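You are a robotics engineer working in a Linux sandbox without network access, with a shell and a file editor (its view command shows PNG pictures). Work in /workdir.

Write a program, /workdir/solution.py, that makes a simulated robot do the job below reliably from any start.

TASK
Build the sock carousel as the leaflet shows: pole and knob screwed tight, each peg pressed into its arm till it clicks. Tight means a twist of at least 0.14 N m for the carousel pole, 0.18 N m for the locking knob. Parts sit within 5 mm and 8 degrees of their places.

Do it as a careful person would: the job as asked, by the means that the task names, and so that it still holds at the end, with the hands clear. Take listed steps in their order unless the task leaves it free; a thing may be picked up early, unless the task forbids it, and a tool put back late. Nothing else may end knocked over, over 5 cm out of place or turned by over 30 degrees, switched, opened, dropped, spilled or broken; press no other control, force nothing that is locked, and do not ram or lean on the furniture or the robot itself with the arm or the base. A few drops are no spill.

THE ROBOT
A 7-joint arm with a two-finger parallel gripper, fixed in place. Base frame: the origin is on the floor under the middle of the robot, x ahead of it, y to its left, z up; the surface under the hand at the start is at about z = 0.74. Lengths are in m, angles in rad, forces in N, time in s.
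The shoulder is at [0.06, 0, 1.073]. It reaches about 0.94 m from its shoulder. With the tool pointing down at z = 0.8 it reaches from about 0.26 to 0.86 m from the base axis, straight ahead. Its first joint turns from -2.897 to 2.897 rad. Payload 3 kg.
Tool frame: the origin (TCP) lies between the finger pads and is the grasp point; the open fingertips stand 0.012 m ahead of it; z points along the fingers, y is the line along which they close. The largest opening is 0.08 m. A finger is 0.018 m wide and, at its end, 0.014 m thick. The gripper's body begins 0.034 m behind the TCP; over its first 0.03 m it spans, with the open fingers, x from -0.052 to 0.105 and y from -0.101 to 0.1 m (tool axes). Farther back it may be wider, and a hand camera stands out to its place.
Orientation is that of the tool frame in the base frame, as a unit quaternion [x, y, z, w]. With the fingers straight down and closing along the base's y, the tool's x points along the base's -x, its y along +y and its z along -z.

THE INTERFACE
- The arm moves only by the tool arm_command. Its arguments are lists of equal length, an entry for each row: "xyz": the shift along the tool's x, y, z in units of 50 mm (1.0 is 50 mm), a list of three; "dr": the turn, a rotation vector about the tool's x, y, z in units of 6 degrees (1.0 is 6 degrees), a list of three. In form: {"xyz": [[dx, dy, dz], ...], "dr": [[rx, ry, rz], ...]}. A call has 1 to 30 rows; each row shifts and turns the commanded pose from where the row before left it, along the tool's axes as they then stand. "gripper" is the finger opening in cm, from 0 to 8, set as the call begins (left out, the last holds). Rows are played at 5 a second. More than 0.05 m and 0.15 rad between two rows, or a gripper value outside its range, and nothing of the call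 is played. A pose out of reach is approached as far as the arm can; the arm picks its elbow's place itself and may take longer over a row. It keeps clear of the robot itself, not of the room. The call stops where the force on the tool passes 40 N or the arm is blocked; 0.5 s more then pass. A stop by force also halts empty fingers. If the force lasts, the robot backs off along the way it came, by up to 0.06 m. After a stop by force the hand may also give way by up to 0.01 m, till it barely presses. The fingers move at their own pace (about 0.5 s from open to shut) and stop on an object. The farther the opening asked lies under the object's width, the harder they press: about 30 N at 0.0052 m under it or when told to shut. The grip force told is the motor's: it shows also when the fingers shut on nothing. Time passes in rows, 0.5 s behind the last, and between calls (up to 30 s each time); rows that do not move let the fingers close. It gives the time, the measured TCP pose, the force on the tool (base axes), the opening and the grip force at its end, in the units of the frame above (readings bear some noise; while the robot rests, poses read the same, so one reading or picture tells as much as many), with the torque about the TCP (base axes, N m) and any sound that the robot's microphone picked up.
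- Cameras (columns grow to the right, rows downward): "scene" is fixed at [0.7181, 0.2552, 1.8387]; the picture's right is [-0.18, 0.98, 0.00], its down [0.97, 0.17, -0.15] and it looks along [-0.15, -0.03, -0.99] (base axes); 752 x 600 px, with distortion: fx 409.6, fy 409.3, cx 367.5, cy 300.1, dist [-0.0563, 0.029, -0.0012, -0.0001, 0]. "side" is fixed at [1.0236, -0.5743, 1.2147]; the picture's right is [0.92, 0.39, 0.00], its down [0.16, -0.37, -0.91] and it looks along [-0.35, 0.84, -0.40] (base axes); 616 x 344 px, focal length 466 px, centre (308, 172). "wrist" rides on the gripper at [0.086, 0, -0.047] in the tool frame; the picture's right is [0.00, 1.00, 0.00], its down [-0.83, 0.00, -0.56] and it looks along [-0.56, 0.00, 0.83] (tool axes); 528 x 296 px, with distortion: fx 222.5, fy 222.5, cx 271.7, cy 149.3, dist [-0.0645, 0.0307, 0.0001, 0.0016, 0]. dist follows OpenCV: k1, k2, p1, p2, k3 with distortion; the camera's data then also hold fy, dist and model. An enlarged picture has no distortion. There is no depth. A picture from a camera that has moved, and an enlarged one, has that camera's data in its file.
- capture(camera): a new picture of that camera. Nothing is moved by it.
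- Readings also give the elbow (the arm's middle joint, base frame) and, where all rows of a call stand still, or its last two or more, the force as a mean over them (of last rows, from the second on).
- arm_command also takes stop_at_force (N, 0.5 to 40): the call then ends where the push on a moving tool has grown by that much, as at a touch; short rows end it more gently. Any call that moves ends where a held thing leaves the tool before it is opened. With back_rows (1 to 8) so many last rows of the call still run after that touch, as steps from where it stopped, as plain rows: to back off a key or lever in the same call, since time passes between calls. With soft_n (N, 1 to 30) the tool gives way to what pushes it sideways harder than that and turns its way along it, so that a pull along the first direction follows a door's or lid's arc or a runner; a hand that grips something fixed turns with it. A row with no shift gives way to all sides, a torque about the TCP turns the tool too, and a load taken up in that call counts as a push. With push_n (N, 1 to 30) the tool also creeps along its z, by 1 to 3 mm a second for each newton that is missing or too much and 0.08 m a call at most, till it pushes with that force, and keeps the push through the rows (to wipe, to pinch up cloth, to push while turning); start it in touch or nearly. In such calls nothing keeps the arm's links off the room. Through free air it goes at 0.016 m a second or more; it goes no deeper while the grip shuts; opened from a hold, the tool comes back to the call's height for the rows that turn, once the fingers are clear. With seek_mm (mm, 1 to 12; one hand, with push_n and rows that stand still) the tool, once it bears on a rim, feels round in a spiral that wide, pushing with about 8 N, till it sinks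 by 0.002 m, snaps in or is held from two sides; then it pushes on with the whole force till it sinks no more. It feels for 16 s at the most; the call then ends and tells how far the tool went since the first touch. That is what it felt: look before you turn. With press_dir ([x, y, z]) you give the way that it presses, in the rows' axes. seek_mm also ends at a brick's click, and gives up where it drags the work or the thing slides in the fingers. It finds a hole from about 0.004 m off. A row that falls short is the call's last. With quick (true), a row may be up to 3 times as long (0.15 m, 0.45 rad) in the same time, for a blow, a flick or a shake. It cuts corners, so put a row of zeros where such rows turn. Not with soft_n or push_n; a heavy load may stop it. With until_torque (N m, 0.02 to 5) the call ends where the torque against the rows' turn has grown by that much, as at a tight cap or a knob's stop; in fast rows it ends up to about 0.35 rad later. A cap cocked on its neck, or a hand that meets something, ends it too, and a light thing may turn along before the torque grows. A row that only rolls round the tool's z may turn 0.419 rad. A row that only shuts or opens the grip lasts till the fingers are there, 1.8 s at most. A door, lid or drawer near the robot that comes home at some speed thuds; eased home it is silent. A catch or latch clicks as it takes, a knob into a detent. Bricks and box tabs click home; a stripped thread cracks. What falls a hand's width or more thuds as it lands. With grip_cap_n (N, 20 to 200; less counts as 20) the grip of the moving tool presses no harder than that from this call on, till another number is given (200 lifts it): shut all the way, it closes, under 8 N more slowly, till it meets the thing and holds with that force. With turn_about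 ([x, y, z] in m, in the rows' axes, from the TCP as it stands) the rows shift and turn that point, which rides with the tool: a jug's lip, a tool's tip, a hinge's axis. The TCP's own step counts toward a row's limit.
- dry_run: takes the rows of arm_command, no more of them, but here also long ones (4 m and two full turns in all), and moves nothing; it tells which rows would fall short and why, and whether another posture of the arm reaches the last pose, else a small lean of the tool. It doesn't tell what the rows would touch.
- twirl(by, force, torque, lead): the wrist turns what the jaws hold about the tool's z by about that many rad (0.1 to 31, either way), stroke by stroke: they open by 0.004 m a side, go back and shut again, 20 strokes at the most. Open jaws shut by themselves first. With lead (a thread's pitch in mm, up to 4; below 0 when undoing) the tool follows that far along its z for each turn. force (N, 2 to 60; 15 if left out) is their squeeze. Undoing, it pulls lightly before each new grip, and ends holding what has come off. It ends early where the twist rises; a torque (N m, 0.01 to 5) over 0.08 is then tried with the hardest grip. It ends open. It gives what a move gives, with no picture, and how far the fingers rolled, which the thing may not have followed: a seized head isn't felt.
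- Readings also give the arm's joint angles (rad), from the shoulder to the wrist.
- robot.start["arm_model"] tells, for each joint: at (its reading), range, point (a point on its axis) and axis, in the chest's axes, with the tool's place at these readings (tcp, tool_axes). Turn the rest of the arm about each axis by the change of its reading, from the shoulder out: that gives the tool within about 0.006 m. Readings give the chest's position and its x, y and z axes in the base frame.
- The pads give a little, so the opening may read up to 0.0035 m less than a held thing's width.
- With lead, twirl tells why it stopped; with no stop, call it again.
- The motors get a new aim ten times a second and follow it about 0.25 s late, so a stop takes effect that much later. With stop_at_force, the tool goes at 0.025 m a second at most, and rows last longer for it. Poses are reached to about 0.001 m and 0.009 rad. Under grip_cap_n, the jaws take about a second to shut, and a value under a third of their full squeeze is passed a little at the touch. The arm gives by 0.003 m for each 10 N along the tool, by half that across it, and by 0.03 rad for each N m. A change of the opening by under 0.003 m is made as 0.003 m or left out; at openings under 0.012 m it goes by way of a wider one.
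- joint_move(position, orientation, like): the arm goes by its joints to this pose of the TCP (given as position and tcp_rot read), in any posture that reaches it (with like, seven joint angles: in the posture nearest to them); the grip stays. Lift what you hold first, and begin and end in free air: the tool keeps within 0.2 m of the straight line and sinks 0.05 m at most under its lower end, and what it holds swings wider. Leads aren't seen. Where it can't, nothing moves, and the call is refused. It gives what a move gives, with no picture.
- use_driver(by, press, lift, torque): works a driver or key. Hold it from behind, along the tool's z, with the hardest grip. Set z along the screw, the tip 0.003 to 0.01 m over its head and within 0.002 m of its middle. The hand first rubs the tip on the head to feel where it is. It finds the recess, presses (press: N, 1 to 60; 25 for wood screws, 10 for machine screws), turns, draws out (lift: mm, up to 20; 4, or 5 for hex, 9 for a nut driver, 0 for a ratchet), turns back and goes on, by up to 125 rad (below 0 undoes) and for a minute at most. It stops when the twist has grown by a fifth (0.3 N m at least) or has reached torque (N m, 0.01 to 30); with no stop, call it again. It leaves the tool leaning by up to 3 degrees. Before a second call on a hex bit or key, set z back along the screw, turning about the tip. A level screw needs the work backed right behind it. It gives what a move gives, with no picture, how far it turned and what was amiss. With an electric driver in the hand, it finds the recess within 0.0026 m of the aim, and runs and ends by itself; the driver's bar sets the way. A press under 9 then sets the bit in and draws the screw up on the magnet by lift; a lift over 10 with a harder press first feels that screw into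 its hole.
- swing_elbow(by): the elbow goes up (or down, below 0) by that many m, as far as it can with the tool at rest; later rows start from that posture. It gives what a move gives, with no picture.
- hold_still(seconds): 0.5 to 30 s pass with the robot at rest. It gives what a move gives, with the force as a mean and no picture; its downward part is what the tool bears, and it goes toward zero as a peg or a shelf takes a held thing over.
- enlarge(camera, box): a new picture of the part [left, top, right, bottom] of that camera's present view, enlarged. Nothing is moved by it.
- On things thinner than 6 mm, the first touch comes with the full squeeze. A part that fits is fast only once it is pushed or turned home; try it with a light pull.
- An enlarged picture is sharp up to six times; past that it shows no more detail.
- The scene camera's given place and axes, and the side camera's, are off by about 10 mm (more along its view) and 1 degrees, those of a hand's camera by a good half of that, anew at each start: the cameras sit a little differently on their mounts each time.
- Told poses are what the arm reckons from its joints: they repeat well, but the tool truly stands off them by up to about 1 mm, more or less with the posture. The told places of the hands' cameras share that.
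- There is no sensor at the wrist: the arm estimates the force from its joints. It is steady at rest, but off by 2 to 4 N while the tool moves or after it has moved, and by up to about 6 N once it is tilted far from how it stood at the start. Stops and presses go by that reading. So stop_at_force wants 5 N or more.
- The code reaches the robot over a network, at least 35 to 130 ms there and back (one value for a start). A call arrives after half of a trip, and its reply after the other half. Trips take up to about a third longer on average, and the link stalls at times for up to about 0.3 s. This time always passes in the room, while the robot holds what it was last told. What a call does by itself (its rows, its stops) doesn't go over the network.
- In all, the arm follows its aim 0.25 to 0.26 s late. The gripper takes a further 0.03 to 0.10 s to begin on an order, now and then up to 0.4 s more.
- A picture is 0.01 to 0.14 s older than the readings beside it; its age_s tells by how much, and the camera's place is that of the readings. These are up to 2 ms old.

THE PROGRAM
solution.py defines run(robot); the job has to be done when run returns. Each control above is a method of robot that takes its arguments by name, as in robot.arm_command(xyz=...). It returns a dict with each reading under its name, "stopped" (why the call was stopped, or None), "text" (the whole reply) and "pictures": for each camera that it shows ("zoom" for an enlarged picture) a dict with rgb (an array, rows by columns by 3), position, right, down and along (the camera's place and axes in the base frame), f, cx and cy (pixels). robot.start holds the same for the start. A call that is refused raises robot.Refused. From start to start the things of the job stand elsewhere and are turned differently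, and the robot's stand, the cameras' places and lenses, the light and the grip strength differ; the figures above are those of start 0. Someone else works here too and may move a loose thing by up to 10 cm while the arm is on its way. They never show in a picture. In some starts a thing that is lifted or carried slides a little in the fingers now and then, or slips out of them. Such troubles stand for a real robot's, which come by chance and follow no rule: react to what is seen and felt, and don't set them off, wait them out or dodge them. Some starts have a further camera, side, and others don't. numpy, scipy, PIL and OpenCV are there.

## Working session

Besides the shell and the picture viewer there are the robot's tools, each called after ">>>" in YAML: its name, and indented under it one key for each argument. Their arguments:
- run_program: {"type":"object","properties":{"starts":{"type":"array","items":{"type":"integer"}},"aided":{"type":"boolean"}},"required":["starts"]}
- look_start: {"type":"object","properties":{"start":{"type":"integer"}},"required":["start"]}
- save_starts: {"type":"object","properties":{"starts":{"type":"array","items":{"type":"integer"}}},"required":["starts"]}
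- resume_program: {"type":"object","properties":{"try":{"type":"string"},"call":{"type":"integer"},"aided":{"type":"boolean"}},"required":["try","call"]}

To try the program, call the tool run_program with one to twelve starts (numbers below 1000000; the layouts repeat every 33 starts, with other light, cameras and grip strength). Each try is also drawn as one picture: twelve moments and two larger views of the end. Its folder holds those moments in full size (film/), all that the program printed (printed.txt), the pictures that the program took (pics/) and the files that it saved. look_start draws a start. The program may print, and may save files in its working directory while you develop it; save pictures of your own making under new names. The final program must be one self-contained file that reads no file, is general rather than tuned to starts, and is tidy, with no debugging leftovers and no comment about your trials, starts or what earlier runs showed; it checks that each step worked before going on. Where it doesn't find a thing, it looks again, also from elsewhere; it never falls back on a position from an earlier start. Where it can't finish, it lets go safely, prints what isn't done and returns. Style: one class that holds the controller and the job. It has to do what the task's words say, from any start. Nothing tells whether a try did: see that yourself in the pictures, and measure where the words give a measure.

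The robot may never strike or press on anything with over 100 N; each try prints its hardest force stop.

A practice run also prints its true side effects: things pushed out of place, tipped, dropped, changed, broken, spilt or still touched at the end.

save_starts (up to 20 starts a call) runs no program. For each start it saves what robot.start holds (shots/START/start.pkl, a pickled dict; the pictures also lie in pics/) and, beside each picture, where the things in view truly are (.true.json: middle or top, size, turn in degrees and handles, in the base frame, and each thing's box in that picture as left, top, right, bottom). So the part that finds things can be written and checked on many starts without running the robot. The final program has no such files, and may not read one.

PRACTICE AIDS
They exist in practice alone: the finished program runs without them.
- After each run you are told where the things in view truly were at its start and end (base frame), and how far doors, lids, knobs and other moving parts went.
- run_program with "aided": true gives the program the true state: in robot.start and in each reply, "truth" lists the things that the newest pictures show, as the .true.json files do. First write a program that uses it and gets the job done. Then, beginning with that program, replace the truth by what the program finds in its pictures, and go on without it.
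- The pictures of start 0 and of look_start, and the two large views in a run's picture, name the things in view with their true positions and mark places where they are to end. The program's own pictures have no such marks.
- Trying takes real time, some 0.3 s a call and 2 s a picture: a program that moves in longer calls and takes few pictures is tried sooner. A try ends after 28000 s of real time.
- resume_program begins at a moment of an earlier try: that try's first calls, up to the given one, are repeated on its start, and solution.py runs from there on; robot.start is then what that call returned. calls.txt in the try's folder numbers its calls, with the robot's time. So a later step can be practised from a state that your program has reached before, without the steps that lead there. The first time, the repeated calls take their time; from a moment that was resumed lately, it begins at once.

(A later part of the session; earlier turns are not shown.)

```bash
cd /workdir && ls && wc -l src/* && cat mk.sh && cat x/full.py && cat res.sh && cat /tmp/res.py
```

```text
a1.py
a2.py
a3.py
a4.py
a5.py
ang.py
bheld.py
blying.py
d.sh
data
debug.txt
dims.py
dset.py
ed.py
ev.sh
lib.py
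lv.py
mc.py
mc2.py
mc3.py
mc4.py
mk.sh
mkheld.py
mklying.py
mont.py
ortho.py
pics
pv.py
rect.py
res.sh
runs
s.sh
shots
show.py
showlog.py
solution.py
src
src_v1
src_v2
start0
summ.py
t.py
t2.py
t3.py
t4.py
t5.py
t6.py
tc.py
tsurvey.py
v
x
    20 src/00_head.py
    87 src/10_geom.py
    67 src/20_kin.py
   124 src/30_shapes.py
   199 src/40_vision.py
   165 src/45_spot.py
   118 src/47_hand.py
   258 src/50_robot.py
   307 src/55_see.py
   302 src/60_plan.py
   575 src/70_job.py
     4 src/90_run.py
  2226 total
#!/bin/bash
cd /workdir; cat src/[0-8]*.py x/dev.py "$@" > solution.py
def run(robot):
    c=Dev(robot)
    try: c.build()
    finally:
        c.save();import resource;print('t %d cpu %.0f MB %d'%(c.reply['time_s'],time.process_time(),resource.getrusage(0).ru_maxrss/1024),len(c.errors),'; '.join(list(dict.fromkeys(c.errors))[:5]))
#!/bin/bash
# res.sh RUN CALL [steps]
cd /workdir; cat > /tmp/res.py <<F
def run(robot):
    robot.start.setdefault('pictures',{})['wrist']=dict(rgb=np.zeros((8,8,3),np.uint8),f=1,cx=1,cy=1,right=X,down=Y,along=Z,position=X)
    c=Dev(robot);c.restore('/workdir/runs/$1',$2);m=c.missing;stop=max(len(m())-${3:-99},0);c.missing=lambda:m()*(len(m())>stop)
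    try: c.build()
    finally:
        c.save();print('t %d cpu %.0f'%(c.reply['time_s'],time.process_time()),len(c.errors),'; '.join(list(dict.fromkeys(c.errors))[:5]))
F
./mk.sh /tmp/res.py
class Fault(Dev):
    picks=0;blind=False
    def pick(self,kind):
        s=super().pick(kind)
        if s.base and self.picks<2:
            t=self.held;self.picks+=1;self.blind=True
            t.in_hand=t.gripped=pose(rotation=turn((-17 if self.picks==1 else 17)*DEG*Y))@t.in_hand
        return s
    def fit_held(self,view):
        if not self.blind: super().fit_held(view)
    def insert(self,p):
        try: return super().insert(p)
        finally: self.blind=False
def run(robot):
    robot.start.setdefault('pictures',{})['wrist']=dict(rgb=np.zeros((8,8,3),np.uint8),f=1,cx=1,cy=1,right=X,down=Y,along=Z,position=X)
    c=Fault(robot);c.restore('/workdir/runs/053_start57',353);m=c.missing;stop=max(len(m())-2,0);c.missing=lambda:m()*(len(m())>stop)
    try: c.build()
    finally:
        c.save();print('t %d cpu %.0f'%(c.reply['time_s'],time.process_time()),len(c.errors),'; '.join(list(dict.fromkeys(c.errors))[:5]))
```

```bash
cd /workdir && sed -n 1,520p src/70_job.py
```

```text
    # ------------------------------------------------------------ handling parts

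    def approach(self, kind):
        """Goes to where the way to a part begins, and plans anew after a close look until the plan holds."""
        view = None
        for looks in range(6):
            self.search(kind)
            if self.rack_is_under_arms() and self.failures < 4:
                self.return_tray()
            plan = (self.plan(kind) or self.shift_carousel(kind) and self.plan(kind)
                    or self.draw_tray(kind) and self.plan(kind) or self.plan_shove(kind))
            if not plan:
                for thing in self.wanted(kind):
                    self.forget(thing)
                raise RuntimeError(f'the hand does not get at the {kind}')
            thing, start = plan.thing, plan.path[-1]
            near = np.linalg.norm(start[:3, 3] - self.aim[:3, 3]) < 0.025 and np.linalg.norm(turn_between(start, self.aim)) < 25 * DEG
            self.grip(plan.opening)
            if not (near and thing.view is view):
                self.travel(start)
            if near and thing.view is view or looks == 5:
                self.settle(start, MM)
                return plan
            view = self.look(self.middle(thing), 0.1 if kind in ('pole', 'arm') else 0.055)
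            self.observe(view, [kind])

    def feel_along(self, path):
        """Goes gently along a path from its last pose to its first, and back out if it is held up."""
        for k in reversed(range(len(path) - 1)):
            self.follow([path[k]], step=0.01, stop_at_force=9)
            if np.linalg.norm(self.tool[:3, 3] - path[k][:3, 3]) > 3 * MM:
                self.follow(path[k + 1:], step=0.02)
                raise RuntimeError('the fingers met something')

    def pick(self, kind):
        """Takes a part, and returns the socket that the grasp was chosen for."""
        plan = self.approach(kind)
        thing = plan.thing
        if not plan.socket:
            self.feel_along(plan.path)
            self.follow(plan.path[1:], step=0.005)
            self.forget(thing)
            raise RuntimeError(f'the {kind} had to be pushed free')
        thing.misses.append(plan.path[0])
        self.feel_along(plan.path)
        self.grip(0)
        under, over = (3.5 * MM, 1.2 * MM) if plan.width > 11.5 * MM and not plan.rough else (4 * MM, 4 * MM)
        if not (5 * MM if plan.rough else plan.width - under) < self.reply['opening'] < plan.width + over:
            self.grip(plan.opening)
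            self.follow(plan.path[1:])
            raise RuntimeError(f'the fingers did not close on the {kind}')
        thing.in_hand = inverse(self.tool) @ plan.path[0] @ plan.in_hand
        thing.in_hand[1, 3] = plan.in_hand[1, 3]
        thing.gripped, thing.setbacks, thing.rough = thing.in_hand, 0, plan.rough
        thing.width, thing.opening, self.held = plan.width, self.reply['opening'], thing
        self.move(*plan.path[1:], step=0.01, stop_at_force=15)
        return plan.socket

    def draw_tray(self, kind):
        """At a long reach the hand has to slant, and the rack is in its way: slides the peg tray nearer. Returns whether it did."""
        tray = self.known('peg tray')[0]
        far = any(np.linalg.norm(self.middle(thing)[:2]) > 0.78 for thing in self.wanted(kind))
        if self.tray_home is not None or not self.open_sockets(kind) or not far:
            return False
        beside = self.obstacles([thing for thing in self.others(tray) if not self.lies_in(tray, thing)])
        way, length = -np.sign(tray.pose[:2, 0] @ tray.pose[:2, 3]) * tray.pose[:3, 0], 0
        cloud = apply(tray.pose, SHAPES[tray.kind].cloud[::5])
        while length < 0.085 and beside.query(cloud + (length + 0.01) * way)[0].min() > 0.012:
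            length += 0.01
        home = tray.pose
        for part in (1, 0.7, 0.4):
            path = length * part > 0.015 and self.slide_path(tray, shifted(home, length * part * way))
            if path:
                self.tray_home = home
                self.slide(tray, path)
                return True
        return False

    def rack_is_under_arms(self):
        """Whether all the pegs that are left stand under the carousel's arms because their tray was drawn near."""
        return self.tray_home is not None and self.open_sockets('peg') and all(
            not lying(peg) and self.from_foot(self.middle(peg)) < 0.2 for peg in self.wanted('peg'))

    def return_tray(self):
        """Slides the peg tray back to where it stood."""
        tray = self.known('peg tray')[0]
        path = self.slide_path(tray, self.tray_home)
        if path:
            self.slide(tray, path)
        if np.linalg.norm((tray.pose - self.tray_home)[:2, 3]) > 0.015 or np.linalg.norm(turn_between(tray.pose, self.tray_home)) > 8 * DEG:
            raise RuntimeError('the peg tray is not back in its place')
        self.tray_home = None

    def lies_in(self, tray, thing):
        return not thing.attached and np.all(np.abs(apply(inverse(tray.pose), self.middle(thing))[:2]) < SHAPES[tray.kind].corners.max(0)[:2])

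    def slide_path(self, tray, goal):
        """The easiest path that takes the tray by its rack to the goal pose, last pose first; or None."""
        holds = [pose(np.array([x, RACK_LINE, 53]) * MM, facing_down(azimuth, pitch * DEG))
                 for x in range(-100, 101, 25) for azimuth in (0, np.pi) for pitch in (0, 20, -20, 40)]
        paths = [[backed(goal @ hold), goal @ hold, tray.pose @ hold, backed(tray.pose @ hold)] for hold in holds]
        k = self.easiest(paths, 0.045, self.obstacles(self.others(tray)), [3 * abs(hold[0, 3]) for hold in holds])[1]
        return None if k is None else paths[k]

    def slide(self, tray, path):
        """Slides the tray with what lies in it along the path, and looks where it all has come to."""
        self.grip(0.045)
        self.travel(path[3])
        self.feel_along(path[2:])
        self.grip(0)
        before = self.tool
        if abs(self.reply['opening'] - 0.0225) < 4 * MM:
            self.follow([path[1]], step=0.005, swing=0.03, stop_at_force=20)
            displace([thing for thing in self.things if self.lies_in(tray, thing)], level_motion(before, self.tool))
        self.grip(0.045)
        self.follow([backed(self.aim)], step=0.02)
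        self.look_over(tray)

    def shift_carousel(self, kind):
        """Sets the carousel aside where its arms keep the hand from a peg. Returns whether it did."""
        pegs = [peg for peg in self.wanted(kind) if self.from_foot(self.middle(peg)) < 0.22 or self.foot_home is not None]
        if self.tight_bearing is None or not pegs:
            return False
        start = self.known('foot')[0].pose
        for goal in self.foot_places(pegs[0])[:8:2]:
            displace(self.carousel(), goal @ inverse(start))
            helps = self.plan(kind)
            displace(self.carousel(), start @ inverse(goal))
            if helps:
                self.foot_home = start if self.foot_home is None else self.foot_home
                self.carry_carousel(goal)
                return True
        return False

    def return_carousel(self):
        """Puts the carousel back where it stood."""
        self.carry_carousel(self.foot_home)
        if np.linalg.norm((self.known('foot')[0].pose - self.foot_home)[:2, 3]) > 0.01:
            raise RuntimeError('the carousel is not back in its place')

    def carry_carousel(self, goal):
        """Takes the carousel by its knob, barely off the table, to where its foot has the goal pose."""
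        foot, lift = self.known('foot')[0], 10 * MM * Z
        start = self.straddle(self.known('knob', True)[0], 0.019, 0.052, -turn_between(foot.pose, goal)[2])
        self.grip(0)
        before = self.tool
        if self.follow([shifted(start, lift)], step=0.002):
            self.follow([shifted(level_motion(foot.pose, goal) @ start, lift)], step=0.005, swing=0.03, stop_at_force=12)
        self.follow([shifted(self.aim, (start - self.aim)[2, 3] * Z)], step=0.002)
        displace(self.carousel(), level_motion(before, self.tool))
        self.leave_knob()

    def fit_swung(self, views, angle, shift=(1.5, 1.2, 0.5), slack=4):
        """Fits the held part, starting from how it was gripped but swung between the pads by angle degrees."""
        thing = self.held
        thing.pose = self.tool @ pose(rotation=turn(angle * DEG * Y)) @ thing.gripped
        result = self.fit([thing], views, shift, (1, 1.5), slack, slack, self.tool @ pose(rotation=turn(90 * DEG * X)))
        result.in_hand, thing.pose = inverse(self.tool) @ result.motion @ thing.pose, self.tool @ thing.in_hand
        return result

    def fit_held(self, view):
        """Measures how the held part sits in the fingers: as it was gripped, or else having slid or swung."""
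        thing, before, is_peg = self.held, self.held.in_hand, self.held.kind == 'peg'
        views = [view] + ([self.look(self.tool[:3, 3], 1)] if thing.kind in ('pole', 'arm') else [])
        best = self.fit_swung(views, 0, slack=3)
        options = [self.fit_swung(views, angle) for angle in (8, -8, 17, -17, 27, -27, 38, -38) if is_peg]
        options += [self.fit_swung(views, 0, (6, 6, 0.7), 12)] if best.match < 0.8 else []
        other = max(options, key=lambda option: option.match, default=best)
        if other.match > best.match + (0.04 if is_peg else 0.08):
            best = other
        if best.match < (0.72 if is_peg else 0.62):
            thing.setbacks += 1
            raise RuntimeError(f'the {thing.kind} is not seen in the fingers')
        thing.pose, thing.in_hand = self.tool @ best.in_hand, best.in_hand
        if angle_between(before[:3, 2], thing.in_hand[:3, 2]) > 10 * DEG:
            thing.gripped = thing.in_hand
            raise RuntimeError(f'the {thing.kind} has swung in the fingers')

    def check_entered(self, peg):
        """A peg that misses its ring swings aside too easily for that to be felt: looks for it before the peg is let go."""
        views = [self.look(self.middle(peg), 0.06)]
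        swung = max((self.fit_swung(views, angle) for angle in (30, -30, 40, -40, 50, -50)), key=lambda option: option.match)
        if swung.match > max(0.72, self.fit_swung(views, 0).match + 0.08):
            peg.gripped = peg.in_hand = swung.in_hand
            raise RuntimeError('the peg has missed its ring')

    def end_on(self, kind, in_hand):
        """Whether a peg that is held like that points at the camera, so that a swing of it would not show."""
        return kind == 'peg' and angle_between(in_hand[:3, 2], self.mount[:3, 3] - in_hand[:3, 3]) < 12 * DEG

    def well_held(self):
        """Whether the held part is fit to go on as it is held. If not, it is laid down and taken anew."""
        thing = self.held
        tries = 1 if self.end_on(thing.kind, thing.in_hand) else 3
        return not thing.rough and thing.setbacks < tries and abs(self.reply['opening'] - thing.opening) < 2 * MM

    def fit_base(self, base, view, needed=True):
        """Measures where the part of the carousel is that takes the next part."""
        least = (0.7 if self.held.kind == 'arm' else 0.55) - 0.025 * min(self.failures, 5)
        for slack in (1.5, 5) if needed else (1,):
            if base.kind == 'arm':
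                result, moved = self.fit([base], [view], (slack, slack, slack / 2), 1, 1, 3 * slack, base.pose @ pose(RING_RADIUS * X)), [base]
            else:
                spin = 2 * slack if base.kind == 'hub' else 0.01
                result, moved = self.fit([base], [view], (slack, slack, 0.3), 0.01, spin, 2 * slack, base.pose), self.carousel()
            if result.match > least and result.count > 20:
                return displace(moved, result.motion)
        if needed:
            self.locate_carousel()
            raise RuntimeError(f'the {base.kind} is not seen in its place')

    def seated_tool(self, placing):
        """The tool's pose that puts the held part, as it now sits in the fingers, into its socket."""
        thing, seat = self.held, self.seat(placing.socket)
        if placing.socket.spins > 1:
            axes = placing.tool[:3, :3] @ thing.in_hand[:3, :3]
            seat = pose(seat[:3, 3], least_turn(axes[:, 2], Z) @ axes)
        return seat @ inverse(thing.in_hand)

    def lower(self, goal, beyond):
        """Goes down to goal, and that far beyond, till the touch. Returns how high over goal it ends."""
        self.follow([shifted(goal, -beyond * Z)], step=0.005, stop_at_force=7)
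        return self.tool[2, 3] - goal[2, 3]

    def line_up(self, placing):
        """Brings the held part over its socket and lines it up by sight. Returns the tool's pose that seats it."""
        thing, base, join = self.held, placing.socket.base, JOINS[self.held.kind]
        in_sight = self.in_sight(base, shifted(placing.tool, (join.depth + 15 * MM) * Z))
        if not in_sight:
            mouth = apply(placing.seat, join.nose + join.depth * Z)
            self.view_from(mouth, 0.17, like=placing.tool)
            self.fit_base(base, self.look(mouth, 0.07))
        path = [shifted(self.seated_tool(placing), (join.depth + gap) * Z) for gap in (15 * MM, HOVER)]
        self.travel(path[1])
        self.feel_along(path)
        for gap, tolerance in ((8 * MM, 3 * MM), (3 * MM, 0.35 * MM)):
            view = self.look(apply(thing.pose, join.nose), 0.06)
            self.fit_held(view)
            self.fit_base(base, view, in_sight)
            goal = self.seated_tool(placing)
            self.settle(shifted(goal, (join.depth + gap) * Z), tolerance)
        return goal

    def seek(self, goal):
        """Lets the held part sink under a light push, feeling round for the hole if need be. Returns goal, moved to that place."""
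        down = (self.aim[:3, :3].T @ -Z).tolist()
        self.command([(0, 0, 0)] * 12, [(0, 0, 0)] * 12, push_n=5, press_dir=down)
        if self.tool[2, 3] > goal[2, 3] + 3.5 * MM:
            start = self.tool
            self.command([(0, 0, 0)] * 2, [(0, 0, 0)] * 2, push_n=6, seek_mm=min(2 + self.held.setbacks, 4), press_dir=down)
            if not self.reply['stopped']:  # a search that finds nothing ends off to one side
                self.follow([shifted(self.aim, (start - self.tool)[:3, 3] * (1, 1, 0))], step=0.002, stop_at_force=9)
        if self.tool[2, 3] < goal[2, 3] - 15 * MM or np.linalg.norm((self.tool - goal)[:2, 3]) > 8 * MM:
            raise RuntimeError(f'the {self.held.kind} has slid off its socket')
        return shifted(goal, (self.tool - goal)[:3, 3] * (1, 1, 0))

    def insert(self, placing):
        """Lets the held part go in its socket, feeling for the hole if need be; lifts it clear if that fails."""
        thing, beyond = self.held, 0 if self.held.kind == 'peg' else 3 * MM
        thing.setbacks, self.clicks = thing.setbacks + 1, 0
        try:
            goal = self.line_up(placing)
            if self.lower(goal, beyond) > 3.5 * MM and self.lower(self.seek(goal), beyond) > 3.5 * MM:
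                raise RuntimeError(f'the {thing.kind} does not go in')
            if thing.kind == 'peg':
                self.check_entered(thing)
        except RuntimeError:
            rise = placing.tool[2, 3] + placing.socket.depth + HOVER - self.aim[2, 3]
            self.follow([shifted(self.aim, max(0, rise) * Z)], step=0.005)
            if self.held:
                raise
            self.grip(0.08)  # it has slipped out, and may have dropped into its socket
        else:
            self.release()

    def release(self):
        thing, self.held = self.held, None
        self.grip(thing.width + RELEASE)
        self.follow([backed(self.tool)], step=0.02)
        return thing

    def put_down(self, placing=None):
        """Lays the held part down, on any free place unless one is given."""
        placing = placing or self.first_placing(self.resting_places(self.held, {}))
        if not placing:
            raise RuntimeError(f'there is nowhere to put the {self.held.kind}')
        self.travel(shifted(placing.tool, (placing.socket.depth + HOVER) * Z))
        self.lower(placing.tool, 0)
        thing = self.release()
        thing.misses = []
        if placing.socket.righting:
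            self.forget(thing)

    def attach(self, kind):
        """Brings one part of that kind into its socket, by way of a new grasp if need be."""
        for _ in range(4):
            sockets = [] if self.held else [self.pick(kind)]
            placing = self.first_placing([socket for socket in sockets + self.open_sockets(kind) if not socket.base or self.well_held()])
            if placing and placing.socket.base:
                thing = self.held
                self.insert(placing)
                self.check_seated(thing, placing.socket)
                self.sockets = [socket for socket in self.sockets if socket is not placing.socket]
                return self.add_to_carousel(thing)
            self.put_down(placing)
        raise RuntimeError(f'the {kind} could not be brought to the carousel')

    def first_placing(self, sockets):
        thing, obstacles = self.held, self.obstacles()
        return next(filter(None, (self.placing(thing.in_hand, thing.width, socket, obstacles) for socket in sockets)), None)

    def check_seated(self, thing, socket):
        """Looks whether the part that was let go has stayed in its socket."""
        seat = self.seat(socket)
        if thing.kind == 'arm':
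            seat = seat @ pose(25 * MM * X, turn(3.5 * DEG * Y)) @ pose(-25 * MM * X)
        elif thing.kind == 'hub':
            seat = pose(seat[:3, 3], about_z(bearing(thing.pose[:3, 0])))
        elif thing.kind == 'peg':
            seat = pose(seat[:3, 3] - 13.5 * MM * Z, thing.pose[:3, :3])
        else:
            seat = pose(seat[:3, 3])
        thing.pose, thing.socket = seat, socket
        if not self.is_in_place(thing, 0.55):
            self.forget(thing)
            raise RuntimeError(f'the {thing.kind} has not stayed in its place')

    def is_in_place(self, thing, fair):
        """Whether a part shows in its socket: clearly from here, or else fairly once the carousel is found anew."""
        base, before = thing.socket.base, inverse(thing.socket.base.pose) @ thing.pose
        for slack, least in ((1, 0.7), (2.5, fair)):
            if slack > 1:
                self.locate_carousel()
                thing.pose = base.pose @ before
            views = [self.look(self.middle(thing), 0.07)]
            if thing.kind == 'arm':
                result = self.fit([thing], views, slack, 2, 4, 15, thing.pose)
            elif thing.kind == 'peg':
                result = self.fit([thing], views, (slack, slack, 6), 2 * slack, 2, 6)
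            else:
                result = self.fit([thing], views, slack, 0.3 * slack, 2 * slack, 6)
            if result.match > least:
                thing.pose = result.motion @ thing.pose
                return True
        return False

    def add_to_carousel(self, base):
        """Counts the thing as part of the carousel and opens the sockets that it has."""
        self.things = self.others(base) + [base]
        base.attached, base.fast, base.turns = True, base.kind in ('foot', 'hub', 'arm'), THREAD_TURNS.get(base.kind)
        for kind, join in JOINS.items():
            for k in range(5 if kind == 'arm' else 1) if join.base == base.kind else ():
                yaw = bearing(base.pose[:3, 3]) + HUB_YAW - bearing(base.pose[:3, 0]) if kind == 'hub' else k * 72 * DEG
                self.sockets.append(Record(kind=kind, base=base, seat=pose(join.seat, about_z(yaw)), depth=join.depth, spins=join.spins, cost=0))

    def locate_carousel(self):
        """Finds the carousel anew, for it may have been shifted or turned."""
        foot, parts = self.known('foot')[0], self.carousel()
        if any(knob.turns < 0.5 for knob in self.known('knob', True)):  # the knob holds the arms square in their slots
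            for arm in self.known('arm', True):
                arm.pose = self.seat(arm.socket) @ pose(rotation=turn(1.5 * DEG * Y))
                arm.pose[2, 3] = TABLE + 156.8 * MM
        centre, poses = foot.pose[:3, 3], [thing.pose for thing in parts]
        self.view_from(centre + 0.08 * Z, 0.38, unit(0.45 * heading(bearing(centre)) - Z))
        view = self.look(centre + 0.08 * Z, 0.21)
        camera, depth = self.camera(view), depth_map(view, self.bodies(view, self.others(*parts)))
        spotted = max(spot(view, camera, evidence(view, 'foot', camera), depth, STANCES['foot'][0], self.ground),
                      key=lambda guess: guess[0], default=(0, foot.pose))[1][:3, 3]
        places = [centre] + [np.append(spotted[:2], TABLE)] * int(np.linalg.norm((spotted - centre)[:2]) > 0.01)
        best = 0.4, np.eye(4)
        for place, spin in itertools.product(places, np.arange(-36, 36, 12) * DEG if self.known('hub', True) else [0]):
            guess = pose(place, about_z(spin)) @ pose(-centre)
            for thing, T in zip(parts, poses):
                thing.pose = guess @ T
            result = self.fit([thing for thing in parts if thing.kind in ('foot', 'hub', 'arm')], [view], (6, 6, 0.1), 0.01, 4, 15, pose(place))
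            if result.match - 0.1 * abs(spin) > best[0]:
                best = result.match - 0.1 * abs(spin), result.motion @ guess
        for thing, T in zip(parts, poses):
            thing.pose = best[1] @ T

    # ------------------------------------------------------------ fastening

    def reach_over(self, thing, height, opening, pitches=(0,), stroke=0.0):
        """Goes to just short of a point on the thing's axis, with room to turn by stroke there. Returns the tool's axes."""
        point = thing.pose[:3, 3] + height * Z
        tools = [[pose(point, facing_down(azimuth - part * stroke, pitch * DEG)) for part in (0, 0.5, 1)]
                 for azimuth in np.arange(0, 360, 15) * DEG for pitch in pitches]
        nearness = [0.03 * np.linalg.norm(turn_between(self.aim, path[0])) ** 2 for path in tools]
        paths = [[backed(path[0]), *path, backed(path[-1])] for path in tools]
        k = self.easiest(paths, opening, self.obstacles(self.others(thing)), nearness)[1]
        if k is None:
            raise RuntimeError(f'the {thing.kind} is out of reach')
        self.grip(opening)
        self.travel(paths[k][0])
        return tools[k][0][:3, :3]

    def measure(self, thing, height):
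        """Refits a part of the carousel that is being screwed down. Returns how high it stands over the table."""
        view = self.look(thing.pose[:3, 3] + height * Z, 0.06)
        for slack in (2, 7):
            result = self.fit([thing], [view], (slack, slack, 2.5), 0.01, 0.01, 2 * slack)
            if result.match > 0.55:
                for part in self.carousel():
                    part.pose = shifted(part.pose, result.values[:3] * (1, 1, part is thing))
                return thing.pose[2, 3] - TABLE
        self.locate_carousel()
        raise RuntimeError(f'the {thing.kind} is not seen on the carousel')

    def straddle(self, thing, height, opening, stroke=2.6):
        """Lowers the open fingers round a part that is to be turned from above. Returns the tool's pose there."""
        axes = self.reach_over(thing, height, opening, stroke=stroke)
        self.measure(thing, height)
        goal = pose(thing.pose[:3, 3] + height * Z, axes)
        self.settle(shifted(goal, 0.025 * Z), 2 * MM)
        if self.lower(goal, 0) > 3 * MM:
            raise RuntimeError(f'the fingers do not get round the {thing.kind}')
        self.settle(goal, 0.6 * MM)
        return goal

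    def twirl(self, thing, height, opening, **options):
        """Spins a part down its thread from above. Returns whether the twist rose."""
        goal = self.straddle(thing, height, opening)
        reply = self.note(self.robot.twirl(lead=THREAD_PITCH, **options))
        self.aim = self.tool
        thing.pose = shifted(thing.pose, (self.tool[2, 3] - goal[2, 3]) * Z)
        self.grip(opening)
        self.move(shifted(self.aim, RETREAT * Z))
        thing.turns -= abs(reply['fingers rolled']) / (2 * np.pi)
        return 'rose to the torque' in reply['text'] or 'too hard' in reply['text']

    def screw_pole(self, pole):
        """Spins the pole down by its spindle to just short of the thread's end, and tightens it by its wider collar."""
        for spare in (0, 0, 0.3, 0.6, 1.5):
            while pole.turns > 0.1:
                if self.twirl(pole, 0.152, 0.026, by=2 * np.pi * (pole.turns - 0.05), force=15):
                    break
            if self.tighten_pole(pole):
                pole.pose[2, 3] = TABLE + 30 * MM
                return
            pole.turns = spare
        raise RuntimeError('the pole does not turn tight')

    def tighten_pole(self, pole, stroke=51 * DEG, step=3 * DEG):
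        """One stroke about the pole with a slanted grip on its collar. Returns whether the twist rose well above the bare hand's."""
        axes = self.reach_over(pole, 0.119, 0.05, (50, 55), stroke + 4 * step)
        self.measure(pole, 0.119)
        centre = pole.pose[:3, 3] + 0.119 * Z
        self.move(backed(pose(centre, axes), 2 * MM), step=0.01, stop_at_force=9)
        twists, tight = [], False
        for count in range(1, int(stroke / step) + 5):
            self.move(backed(pose(centre, about_z(-count * step) @ axes), 2 * MM))
            twists.append(self.reply['wrist_torque'][2])
            if count == 4:
                self.grip(0)
            tight = count >= 8 and np.mean(twists[-4:]) > np.mean(twists[:4]) + 0.22
            if tight:
                break
        self.grip(0.05)
        self.follow([backed(self.aim)])
        return tight

    def screw_knob(self, knob):
        """Spins the knob down until it turns no further at well over the twist that is asked for, and snugs it up."""
        for _ in range(8):
            by = 2 * np.pi * min(abs(knob.turns) + 0.08, 4.9)
            if self.tight_bearing is None and self.twirl(knob, 0.019, 0.052, by=by, force=12, torque=0.3) and knob.turns < 0.5:
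                self.locate_carousel()
                self.tight_bearing = self.hub_bearing()
            if self.tight_bearing is not None:
                return self.snug_up(knob)
        raise RuntimeError('the knob does not turn tight')

    def hub_bearing(self):
        return bearing(self.known('hub', True)[0].pose[:3, 0])

    def snug_up(self, knob):
        """The pole may have been turned back a little: a firm stroke on the knob takes both threads to their ends, where the fingers slip."""
        stroke = 15 * DEG + max(0, wrapped(self.hub_bearing() - self.tight_bearing))
        self.straddle(knob, 0.019, 0.052)
        self.grip(0)
        self.follow([self.aim @ pose(rotation=about_z(stroke))], swing=0.03)
        self.leave_knob()

    def leave_knob(self):
        """Lets go of the tight knob, and notes how the carousel stands."""
        self.grip(0.052)
        self.move(shifted(self.aim, RETREAT * Z))
        self.locate_carousel()
        self.tight_bearing = self.hub_bearing()

    def press_peg(self, peg):
        """Presses the peg down with the shut fingertips till it clicks, but not so far that the carousel tips."""
        axes = self.reach_over(peg, 0.072, 0, (0, 15, -15, 30, -30))
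        goal = pose(apply(peg.pose, 0.06 * Z) - 0.012 * axes[:, 2], axes)
        self.settle(shifted(goal, 0.01 * Z), MM)
        touch = self.lower(goal, 0.02) + goal[2, 3]
        for depth in [5 * MM] + 16 * [2 * MM]:
            self.command([-depth * axes[2]])
            self.aim = shifted(self.aim, -depth * Z)
            if self.clicks or self.reply['wrist_force'][2] > min(28 + 3 * self.failures, 35) or self.tool[2, 3] < touch - 9 * MM:
                break
        self.move(shifted(goal, 0.03 * Z), step=0.008)
        self.locate_carousel()
        if not self.clicks:
            raise RuntimeError('the peg does not click')
        # A sideways push on an arm can turn the pole back.
        self.known('knob', True)[0].fast = wrapped(self.hub_bearing() - self.tight_bearing) < 1.5 * DEG

    def fasten(self, part):
        """Makes a part fast. If that keeps failing and the part is not there, its socket counts as open again."""
        if self.failures > 1 and not self.is_in_place(part, 0.4):
            self.sockets = [socket for socket in self.sockets if socket.base is not part] + [part.socket]
            return self.forget(part)
        {'pole': self.screw_pole, 'knob': self.screw_knob, 'peg': self.press_peg}[part.kind](part)
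        part.fast = True

    # ------------------------------------------------------------ the whole job

    def persist(self, step, tries):
```

```bash
cd /workdir && sed -n 520,600p src/70_job.py; cat src/90_run.py; cat x/dev.py; cat src/50_robot.py
```

```text
    def persist(self, step, tries):
        """Runs a step, and again where it goes wrong."""
        for self.failures in range(tries):
            try:
                return step()
            except (RuntimeError, self.robot.Refused) as error:
                reason = error
        raise RuntimeError(reason)

    def missing(self):
        """The kinds of the parts that are still to be fitted and made fast, in the leaflet's order."""
        return [kind for kind, count in PART_COUNTS.items() for _ in range(count - sum(part.fast for part in self.known(kind, True)))]

    def advance(self):
        """Does the next step: makes fast the part that was last put on, or else puts on the next.

        Before the first arm goes on, pegs that the arms would shut in are laid within easy reach.
        """
        kind = self.missing()[0]
        for part in self.known(kind, True):
            if not part.fast:
                return self.fasten(part)
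        if self.held and self.held.kind != kind:
            self.put_down()
        elif kind == 'arm' and not self.held and not self.open_sockets('peg') and self.wanted('peg') and self.early_tries:
            self.early_tries -= 1
            self.pick('peg')
        else:
            self.attach(kind)

    def build(self):
        try:
            while self.missing():
                self.persist(self.advance if self.carousel() else self.survey, 12)
            print('The carousel is built.')
        except RuntimeError as error:
            print(f'The carousel is not finished, for {error}. Still to be fitted: {", ".join(self.missing())}.')
        self.withdraw()

    def withdraw(self):
        """Puts down what is still held, puts back what was set aside, and takes the hand clear."""
        try:
            if self.held:
                self.persist(self.put_down, 2)
        except RuntimeError:
            self.held = None
            self.lower(self.aim, self.aim[2, 3] - TABLE - 0.02)
            self.grip(0.08)
        try:
            if self.tray_home is not None:
                self.persist(self.return_tray, 4)
            if self.foot_home is not None:
                self.persist(self.return_carousel, 4)
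        except RuntimeError as error:
            print(f'The place is not tidied, for {error}.')
        self.follow([shifted(self.aim, 0.1 * Z)])


def run(robot):
    CarouselBuilder(robot).build()


# ---- development wrapper (not part of the final program)
import pickle,time,copy
np.set_printoptions(precision=4,suppress=True,linewidth=170)
_dbg=open('debug.txt','w')
def dbg(*a): print(*a,file=_dbg,flush=True)
class Counted:
    def __init__(self,r): self.r=r;self.n=0;self.start=r.start;self.Refused=r.Refused
    def __getattr__(self,k):
        def f(**a): self.n+=1;return getattr(self.r,k)(**a)
        return f
class Dev(CarouselBuilder):
    def __init__(self,robot):
        self.log=[];self.errors=[];self.quiet=False;self.calls=0;self.truth=robot.start.get('truth')
        super().__init__(Counted(robot));self.snaps={}
    def snap(self,why):
        d={k:v for k,v in vars(self).items() if k not in('robot','log','snaps','errors','missing')};d['reply']={k:v for k,v in self.reply.items() if k!='pictures'}
        memo={}
        for t in self.things:
            if getattr(t,'view',None) is not None: memo[id(t.view)]=t.view.n
        self.snaps[self.robot.n]=copy.deepcopy(d,memo);dbg('@ %d %s'%(self.robot.n,why))
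    def advance(self):
        self.snap('advance %s %d'%(self.missing()[0],self.failures));return super().advance()
    def restore(self,folder,n):
        self.log,snaps=pickle.load(open(folder+'/log.pkl','rb')),pickle.load(open(folder+'/snaps.pkl','rb'));vars(self).update(snaps[n])
        if hasattr(self,'robot'): self.robot.n=n
        for t in self.things:
            t.view=self.log[t.view]['view'];t.view.smooth=cv2.GaussianBlur(t.view.rgb.astype(np.float32),(0,0),.8)
    def note(self,r):
        super().note(r)
        if r.get('truth'): self.truth=r['truth']
        known=('time_s','position','tcp_rot','wrist_','opening','grasp_force','joint','elbow','chest','mean force','stops so far')
        extra=[l[:110] for l in r['text'].split('\n') if l and not l.startswith(known)]
        self.calls+=1;dbg('   .%d'%self.robot.n,r['time_s'],np.round(np.array(r['position'])*1e3,1),'F',r['wrist_force'],'Mz',r['wrist_torque'][2],'o',r['opening'],'q',np.round(self.joints,1).tolist(),*extra)
        return r
    def look(self,target,half):
        v=super().look(target,half);v.n=len(self.log);v.fits=[]
        w=copy.copy(v);w.smooth=None;self.log.append(dict(view=w,error=self.camera_error,tool=self.tool,truth=self.truth,things=[(t.kind,t.pose) for t in self.things]));dbg('look',v.n);return v
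    def fit(self,things,views,*a,**k):
        r=super().fit(things,views,*a,**k);T=r.motion@things[0].pose
        if not self.quiet: dbg('  fit',things[0].kind,[v.n for v in views],'match',np.round(r.matches,2),'n',r.count,np.round(r.values[:3]*1e3,1),np.round(r.values[3:]/DEG,1),'at',np.round(T[:3,3]*1e3,1),'tilt %.1f'%(np.arccos(min(1,T[2,2]))/DEG))
        if not self.quiet: views[-1].fits+=[(t.kind,inverse(self.camera(views[-1]))@r.motion@t.pose,r.match) for t in things]
        return r
    def discover(self,view,*a):
        self.quiet=True;t=super().discover(view,*a);self.quiet=False
        if t: dbg('  found',t.kind,np.round(self.middle(t)*1e3,1),'tilt %.0f merit %.2f'%(np.arccos(min(1,t.pose[2,2]))/DEG,t.merit));view.fits.append((t.kind,inverse(self.camera(view))@t.pose,t.merit))
        return t
    def plan(self,kind):
        p=super().plan(kind)
        if not p: dbg('  plan none',[np.round(self.middle(t)*1e3) for t in self.wanted(kind)]);return p
        T=p.path[0]
        dbg('  plan',kind,np.round(self.middle(p.thing)*1e3),'c%.1f slant %.0f lean %.0f w%.0f o%.0f'%(p.cost,np.arccos(-T[2,2])/DEG,np.arcsin(T[2,1])/DEG,p.width/MM,p.opening/MM),'rough' if p.rough else '','stage' if p.socket.base is None else '',len(p.path),'in_hand',np.round(p.in_hand[:3,3]*1e3,1));return p
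    def plan_shove(self,kind):
        p=super().plan_shove(kind)
        if p: T=p.path[0];dbg('  plan shove',np.round(T[:3,3]*1e3),np.round((T-p.path[1])[:3,3]*1e3),'slant %.0f c%.1f'%(np.arccos(-T[2,2])/DEG,p.cost))
        return p
    def snug_up(self,knob):
        b=self.hub_bearing();super().snug_up(knob);dbg('  snug %.1f'%(wrapped(self.hub_bearing()-b)/DEG))
    def calibrate(self,foot):
        super().calibrate(foot);dbg('  cal',np.round(self.camera_error[:3,3]*1e3,1),np.round(turn_between(np.eye(4),self.camera_error)/DEG,2),foot.pose[:3,3])
    def save(self):
        for e in self.log: e['view']=copy.copy(e['view']);e['view'].smooth=None
        for s in self.snaps.values(): s['wide'].smooth=s['wide'].rgb=None
        pickle.dump(self.log,open('log.pkl','wb'));pickle.dump(self.snaps,open('snaps.pkl','wb'))
def _trace(name):
    f=getattr(Dev,name)
    def g(self,*a,**k):
        dbg('>',name,*[x.kind if hasattr(x,'kind') else x for x in a if isinstance(x,(str,int,float)) or hasattr(x,'kind')]);t=time.process_time()
        try: return f(self,*a,**k)
        except Exception as e:
            if not hasattr(e,'told'): e.told=1;dbg('!',name,repr(e)[:200]);self.errors.append('%s@%d: %s'%(name,self.reply['time_s'],str(e)[:60]))
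            raise
        finally:
            if time.process_time()-t>3: dbg('<',name,'cpu %.1f'%(time.process_time()-t))
    setattr(Dev,name,g)
for _n in 'travel jump view_from observe survey calibrate pick put_down attach insert release check_seated screw_pole tighten_pole twirl screw_knob snug_up press_peg locate_carousel plan plan_shove slide return_tray'.split():
    if hasattr(Dev,_n): _trace(_n)


# ---------------------------------------------------------------- the job

FIXTURES = ('peg tray', 'arm tray', 'foot', 'leaflet')
PART_COUNTS = {'pole': 1, 'hub': 1, 'arm': 5, 'knob': 1, 'peg': 5}
SEARCH_ORDER = ('hub', 'knob', 'peg', 'arm', 'pole')
THREAD_PITCH, THREAD_TURNS = 1.25, {'pole': 4, 'knob': 6}
LEAST_GAP = 0.5 * MM
HUB_YAW = 44 * DEG  # from straight away from the robot to a slot
# How each part goes on: onto what, where it is let go in that thing's axes, how far it goes in before that,
# the point of it that goes in first, and in how many turns about its axis it may stand.
JOINS = {kind: Record(base=base, seat=np.array(seat) * MM, depth=depth * MM, nose=np.array(nose) * MM, spins=spins)
         for kind, base, seat, depth, nose, spins in (
             ('pole', 'foot', (0, 0, 35), 7, (0, 0, 0), 24), ('hub', 'pole', (0, 0, 121.3), 50.7, (0, 0, 0), 5),
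             ('arm', 'hub', (0, 0, 5), 22, (20, 0, 0), 1), ('knob', 'hub', (0, 0, 33.5), 17.2, (0, 0, 0), 24),
             ('peg', 'arm', (RING_RADIUS / MM, 0, -22), 32, (0, 0, 0), 24))}


class CarouselBuilder:
    """Drives the robot through the leaflet's steps. A step that goes wrong raises RuntimeError and is tried again."""

    def __init__(self, robot):
        self.robot = robot
        self.things = []
        self.sockets = []
        self.held = None
        self.clicks = 0
        self.searches = 0
        self.failures = 0
        self.early_tries = 5
        self.tray_home = None
        self.foot_home = None
        self.tight_bearing = None
        self.last_seen = None
        self.fallen = set()
        self.camera_error = np.eye(4)
        self.note(robot.start)
        self.aim = self.tool
        self.wide = make_view(robot.start['pictures']['wrist'])
        self.mount = inverse(self.tool) @ self.wide.told

    # ------------------------------------------------------------ what is known

    def note(self, reply):
        self.reply = reply
        self.tool = pose(reply['position'], Rotation.from_quat(reply['tcp_rot']).as_matrix())
        self.joints = np.array(reply['joint angles'])
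        self.clicks += any('snap' in line or 'click' in line for line in reply['text'].splitlines() if 'heard' in line)
        if self.held:
            self.held.pose = self.tool @ self.held.in_hand
        return reply

    def known(self, kind, attached=None):
        return [thing for thing in self.things if thing.kind == kind and attached in (None, thing.attached)]

    def others(self, *things):
        return [other for other in self.things if not any(other is thing for thing in things)]

    def carousel(self):
        return [thing for thing in self.things if thing.attached]

    def forget(self, thing):
        self.things = self.others(thing)
        self.last_seen = self.middle(thing)
        self.fallen.add(thing.kind)

    @staticmethod
    def middle(thing):
        return apply(thing.pose, SHAPES[thing.kind].cloud.mean(0))

    def whim(self, count):
        """Random costs that grow with each failure in a row, so that a step is tried in another way."""
        return 0.3 * min(self.failures, 6) * np.random.default_rng(self.failures).random(count)

    def ground(self, points):
        """The height of the table, a tray's floor or the foot under points; infinite out of the workspace."""
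        distance = np.linalg.norm(points[:, :2], axis=1)
        height = np.where((distance > 0.22) & (distance < 1.25), TABLE, np.inf)
        for tray in self.known('arm tray') + self.known('peg tray'):
            inside = np.abs(apply(inverse(tray.pose), points)[:, :2]) < SHAPES[tray.kind].corners.max(0)[:2]
            height[inside.all(1)] = TRAY_FLOOR
        for foot in self.known('foot'):
            distance = np.linalg.norm(points[:, :2] - foot.pose[:2, 3], axis=1)
            height = np.where(distance < 0.08, TABLE + np.interp(distance, (0.02, 0.08), (0.02, 0.012)), height)
        return height

    def obstacles(self, things=None, around=None):
        """The things' surface points as a search tree; given a point, only those that matter near it."""
        points = np.vstack([np.zeros((1, 3))] + [apply(thing.pose, SHAPES[thing.kind].cloud)
                                                 for thing in (self.things if things is None else things) if thing is not self.held])
        if around is not None:
            points = points[(np.linalg.norm(points - around, axis=1) < 0.28) | (points[:, 2] > TABLE + 0.1) | (points[:, 2] == 0)]
        return cKDTree(points)

    @staticmethod
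    def room(tool, opening, obstacles, joints=None, cap=5 * MM):
        """The least gap, up to cap, between the hand (and, given the joints, the arm) and the obstacles."""
        gap = hand_distance((obstacles.data - tool[:3, 3]) @ tool[:3, :3], opening, cap)
        if joints is not None:
            balls = apply(pose(*link_frames(joints)[4]), FOREARM[:, :3])
            swayed = balls + SWAY[:, None, None] * heading(bearing(balls[0]) + np.pi / 2)
            gap = min(gap, (np.minimum(obstacles.query(swayed)[0], balls[:, 2] - TABLE - 0.025) - FOREARM[:, 3]).min())
        return gap

    def load(self):
        """Points of the held part in the tool's axes."""
        return apply(self.held.in_hand, SHAPES[self.held.kind].cloud[::8]) if self.held else np.zeros((1, 3))

    def leeway(self, tool, obstacles, joints):
        """The least gap, up to 3 cm, between the robot with its load and the obstacles."""
        return min(self.room(tool, self.reply['opening'], obstacles, joints, 0.03), obstacles.query(apply(tool, self.load()))[0].min())

    def above_ground(self, tools, points):
        """For each tool pose, the height over the ground of the lowest of the points that ride with it."""
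        placed = points @ tools[:, :3, :3].transpose(0, 2, 1) + tools[:, None, :3, 3]
        ground = np.minimum(self.ground(placed.reshape(-1, 3)), TABLE + 0.02).reshape(placed.shape[:2])
        return (placed[..., 2] - ground).min(1)

    # ------------------------------------------------------------ moving

    def command(self, shifts=((0, 0, 0),), turns=((0, 0, 0),), **options):
        reply = self.robot.arm_command(xyz=(np.array(shifts) / 0.05).tolist(), dr=(np.array(turns) / (6 * DEG)).tolist(), **options)
        self.note(reply)
        if reply['stopped'] or 'push_n' in options:
            self.aim = self.tool
        if self.held and reply['opening'] < 2.5 * MM:
            lost, self.held = self.held, None
            self.forget(lost)
            raise RuntimeError(f'the {lost.kind} is not in the fingers')
        return reply

    def follow(self, path, step=0.045, swing=0.14, **options):
        """Plays straight moves through the poses. Returns whether the last was reached without a stop."""
        shifts, turns, start = [], [], self.aim
        for goal in path:
            shift, spin = goal[:3, 3] - start[:3, 3], turn_between(start, goal)
            count = int(max(np.linalg.norm(shift) / step, np.linalg.norm(spin) / swing)) + 1
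            shifts += [shift @ start[:3, :3] @ turn(spin * k / count) / count for k in range(count)]
            turns += [spin / count] * count
            start = goal
        self.aim = start
        for k in range(0, len(shifts), 30):
            if self.command(shifts[k:k + 30], turns[k:k + 30], **options)['stopped']:
                return False
        if np.linalg.norm(self.tool[:3, 3] - start[:3, 3]) > 8 * MM or np.linalg.norm(turn_between(self.tool, start)) > 3 * DEG:
            self.aim = self.tool
            return False
        return True

    def move(self, *path, **options):
        if not self.follow(path, **options):
            raise RuntimeError('the hand was stopped on its way')

    def trim(self):
        """In free air, corrects the aim by half its gap to the measured pose; the other half is taken for friction."""
        self.aim = nudged(self.aim, 0.5 * np.append(apply(inverse(self.aim), self.tool[:3, 3]), turn_between(self.aim, self.tool)))

    def settle(self, goal, tolerance=0.35 * MM):
        """Moves to goal through free air and takes out what the arm's friction leaves of the way."""
        for _ in range(4):
            self.move(goal)
            self.trim()
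            if np.linalg.norm(goal[:2, 3] - self.tool[:2, 3]) < tolerance:
                break

    def grip(self, opening):
        if abs(min(opening, 0.08) - self.reply['opening']) > MM:
            self.command(gripper=100 * min(opening, 0.08))

    def route(self, goal, height):
        """A way to goal that crosses over at no less than height, as tool poses with their postures."""
        ends = [shifted(T, max(0, height - T[2, 3]) * Z) for T in (self.aim, goal)]
        (last,), (cost,) = best_postures(ends[1])
        if np.isinf(cost):
            return None
        options = postures(ends[0][None], 200)[0]
        first = options[np.nan_to_num(((options - self.joints) ** 2).sum(1), nan=99).argmin()]
        if np.isnan(first).any():  # the arm is too stretched to rise
            first, ends[0] = self.joints, self.aim
        count = int(np.abs(last - first).max() / 0.06) + 2
        sweep = np.linspace(first, last, count)
        way = [(pose(p, R), q) for p, R, q in zip(*link_frames(sweep)[-1], sweep)]
        rises = [[(shifted(T, lift * Z), None) for lift in np.arange(0, (end - T)[2, 3], 0.02)] for T, end in zip((self.aim, goal), ends)]
        return rises[0] + way + rises[1][::-1] + [(goal, None)]

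    def lowest_way(self, goal, obstacles):
        """The lowest way to goal that keeps the hand, the arm and what is held clear of everything, or None.

        It is given as the poses that can be passed at speed: narrow stretches at its two ends are left out.
        """
        riding, best = np.vstack([self.load(), hand_corners(self.reply['opening'])]), (15 * MM, None)
        for height in TABLE + np.array([0, 0.12, 0.18, 0.24, 0.3, 0.36, 0.44]):
            way = self.route(goal, height)
            if way is None:
                continue
            tools, across = np.array([T for T, _ in way]), np.array([q is not None for _, q in way])
            leeways = np.array([self.leeway(T, obstacles, q) for T, q in way])
            gaps = np.minimum(leeways, self.above_ground(tools, riding) / 1.5)
            away = np.linalg.norm(tools[:, None, :3, 3] - tools[[0, -1], :3, 3], axis=2)
            wanted = np.minimum(np.where(across, 0.025, 0.004), (gaps[[0, -1]] - 1.5 * MM + 0.3 * away).min(1))
            lack, narrow, top = (wanted - gaps).max(), np.flatnonzero((leeways < 0.01) & ~across), across.argmax()
            if lack < best[0]:
                first, last = max(narrow[narrow < top], default=-1) + 1, min(narrow[narrow > top], default=0) - 1
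                best = lack, [tools[first], tools[top], *self.thinned(tools[across]), tools[last]]
            if lack <= 0:
                break
        return best[1]

    def travel(self, goal):
        """Goes to goal: at speed through the open, and gently where it is narrow."""
        self.raise_elbow()
        obstacles = self.obstacles()
        way = self.lowest_way(goal, obstacles)
        if way is None or way[0][2, 3] > self.aim[2, 3] + 5 * MM and not self.follow(way[:1], step=0.01, stop_at_force=15):
            self.back_off(obstacles)
            raise RuntimeError('there is no free way for the hand')
        if not self.follow(way[1:]):
            if self.reply['stopped'] and 'force' in self.reply['stopped']:
                raise RuntimeError('the hand met something')
            self.follow([shifted(self.aim, max(0, TABLE + 0.4 - self.aim[2, 3]) * Z)])
            self.jump(shifted(goal, max(0, TABLE + 0.38 - goal[2, 3]) * Z))
            self.move(way[-1])
        self.trim()
        if way[-1][2, 3] > goal[2, 3] + 5 * MM:
            self.feel_along([goal, way[-1]])

    def back_off(self, obstacles):
        """Takes the hand a short way in the direction that leaves it the most room."""
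        ways = [0.05 * unit(heading(angle) + rise * Z) for angle in np.arange(0, 360, 30) * DEG for rise in (0, 1)]
        paths = [[shifted(self.aim, part * way) for part in (0.15, 0.3, 0.5, 0.75, 1)] for way in ways]
        paths = [path for path in paths if np.isfinite(best_postures(path[-1])[1][0])]
        gaps = np.array([[self.leeway(T, obstacles, None) for T in path] for path in paths])
        if paths:
            self.follow(paths[(3 * gaps.min(1) + gaps.mean(1)).argmax()][-1:], step=0.01, stop_at_force=9)

    @staticmethod
    def thinned(path):
        """As few of the poses as keep each step within about one row."""
        kept = [path[0]]
        for here, after in zip(path[1:-1], path[2:]):
            if np.linalg.norm(after[:3, 3] - kept[-1][:3, 3]) > 0.044 or np.linalg.norm(turn_between(kept[-1], after)) > 0.135:
                kept.append(here)
        return kept[1:] + [path[-1]]

    def jump(self, goal):
        joints, cost = best_postures(goal)
        if np.isinf(cost[0]):
            raise RuntimeError('that pose is out of reach')
        self.note(self.robot.joint_move(position=goal[:3, 3].tolist(), like=joints[0].tolist(),
                                        orientation=Rotation.from_matrix(goal[:3, :3]).as_quat().tolist()))
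        self.aim = goal

    def raise_elbow(self):
        """Brings the elbow back up where turning the wrist has swung it out."""
        if abs(self.joints[2] - best_postures(self.aim)[0][0, 2]) > 0.7:
            self.note(self.robot.swing_elbow(by=0.3))
            self.aim = self.tool
```

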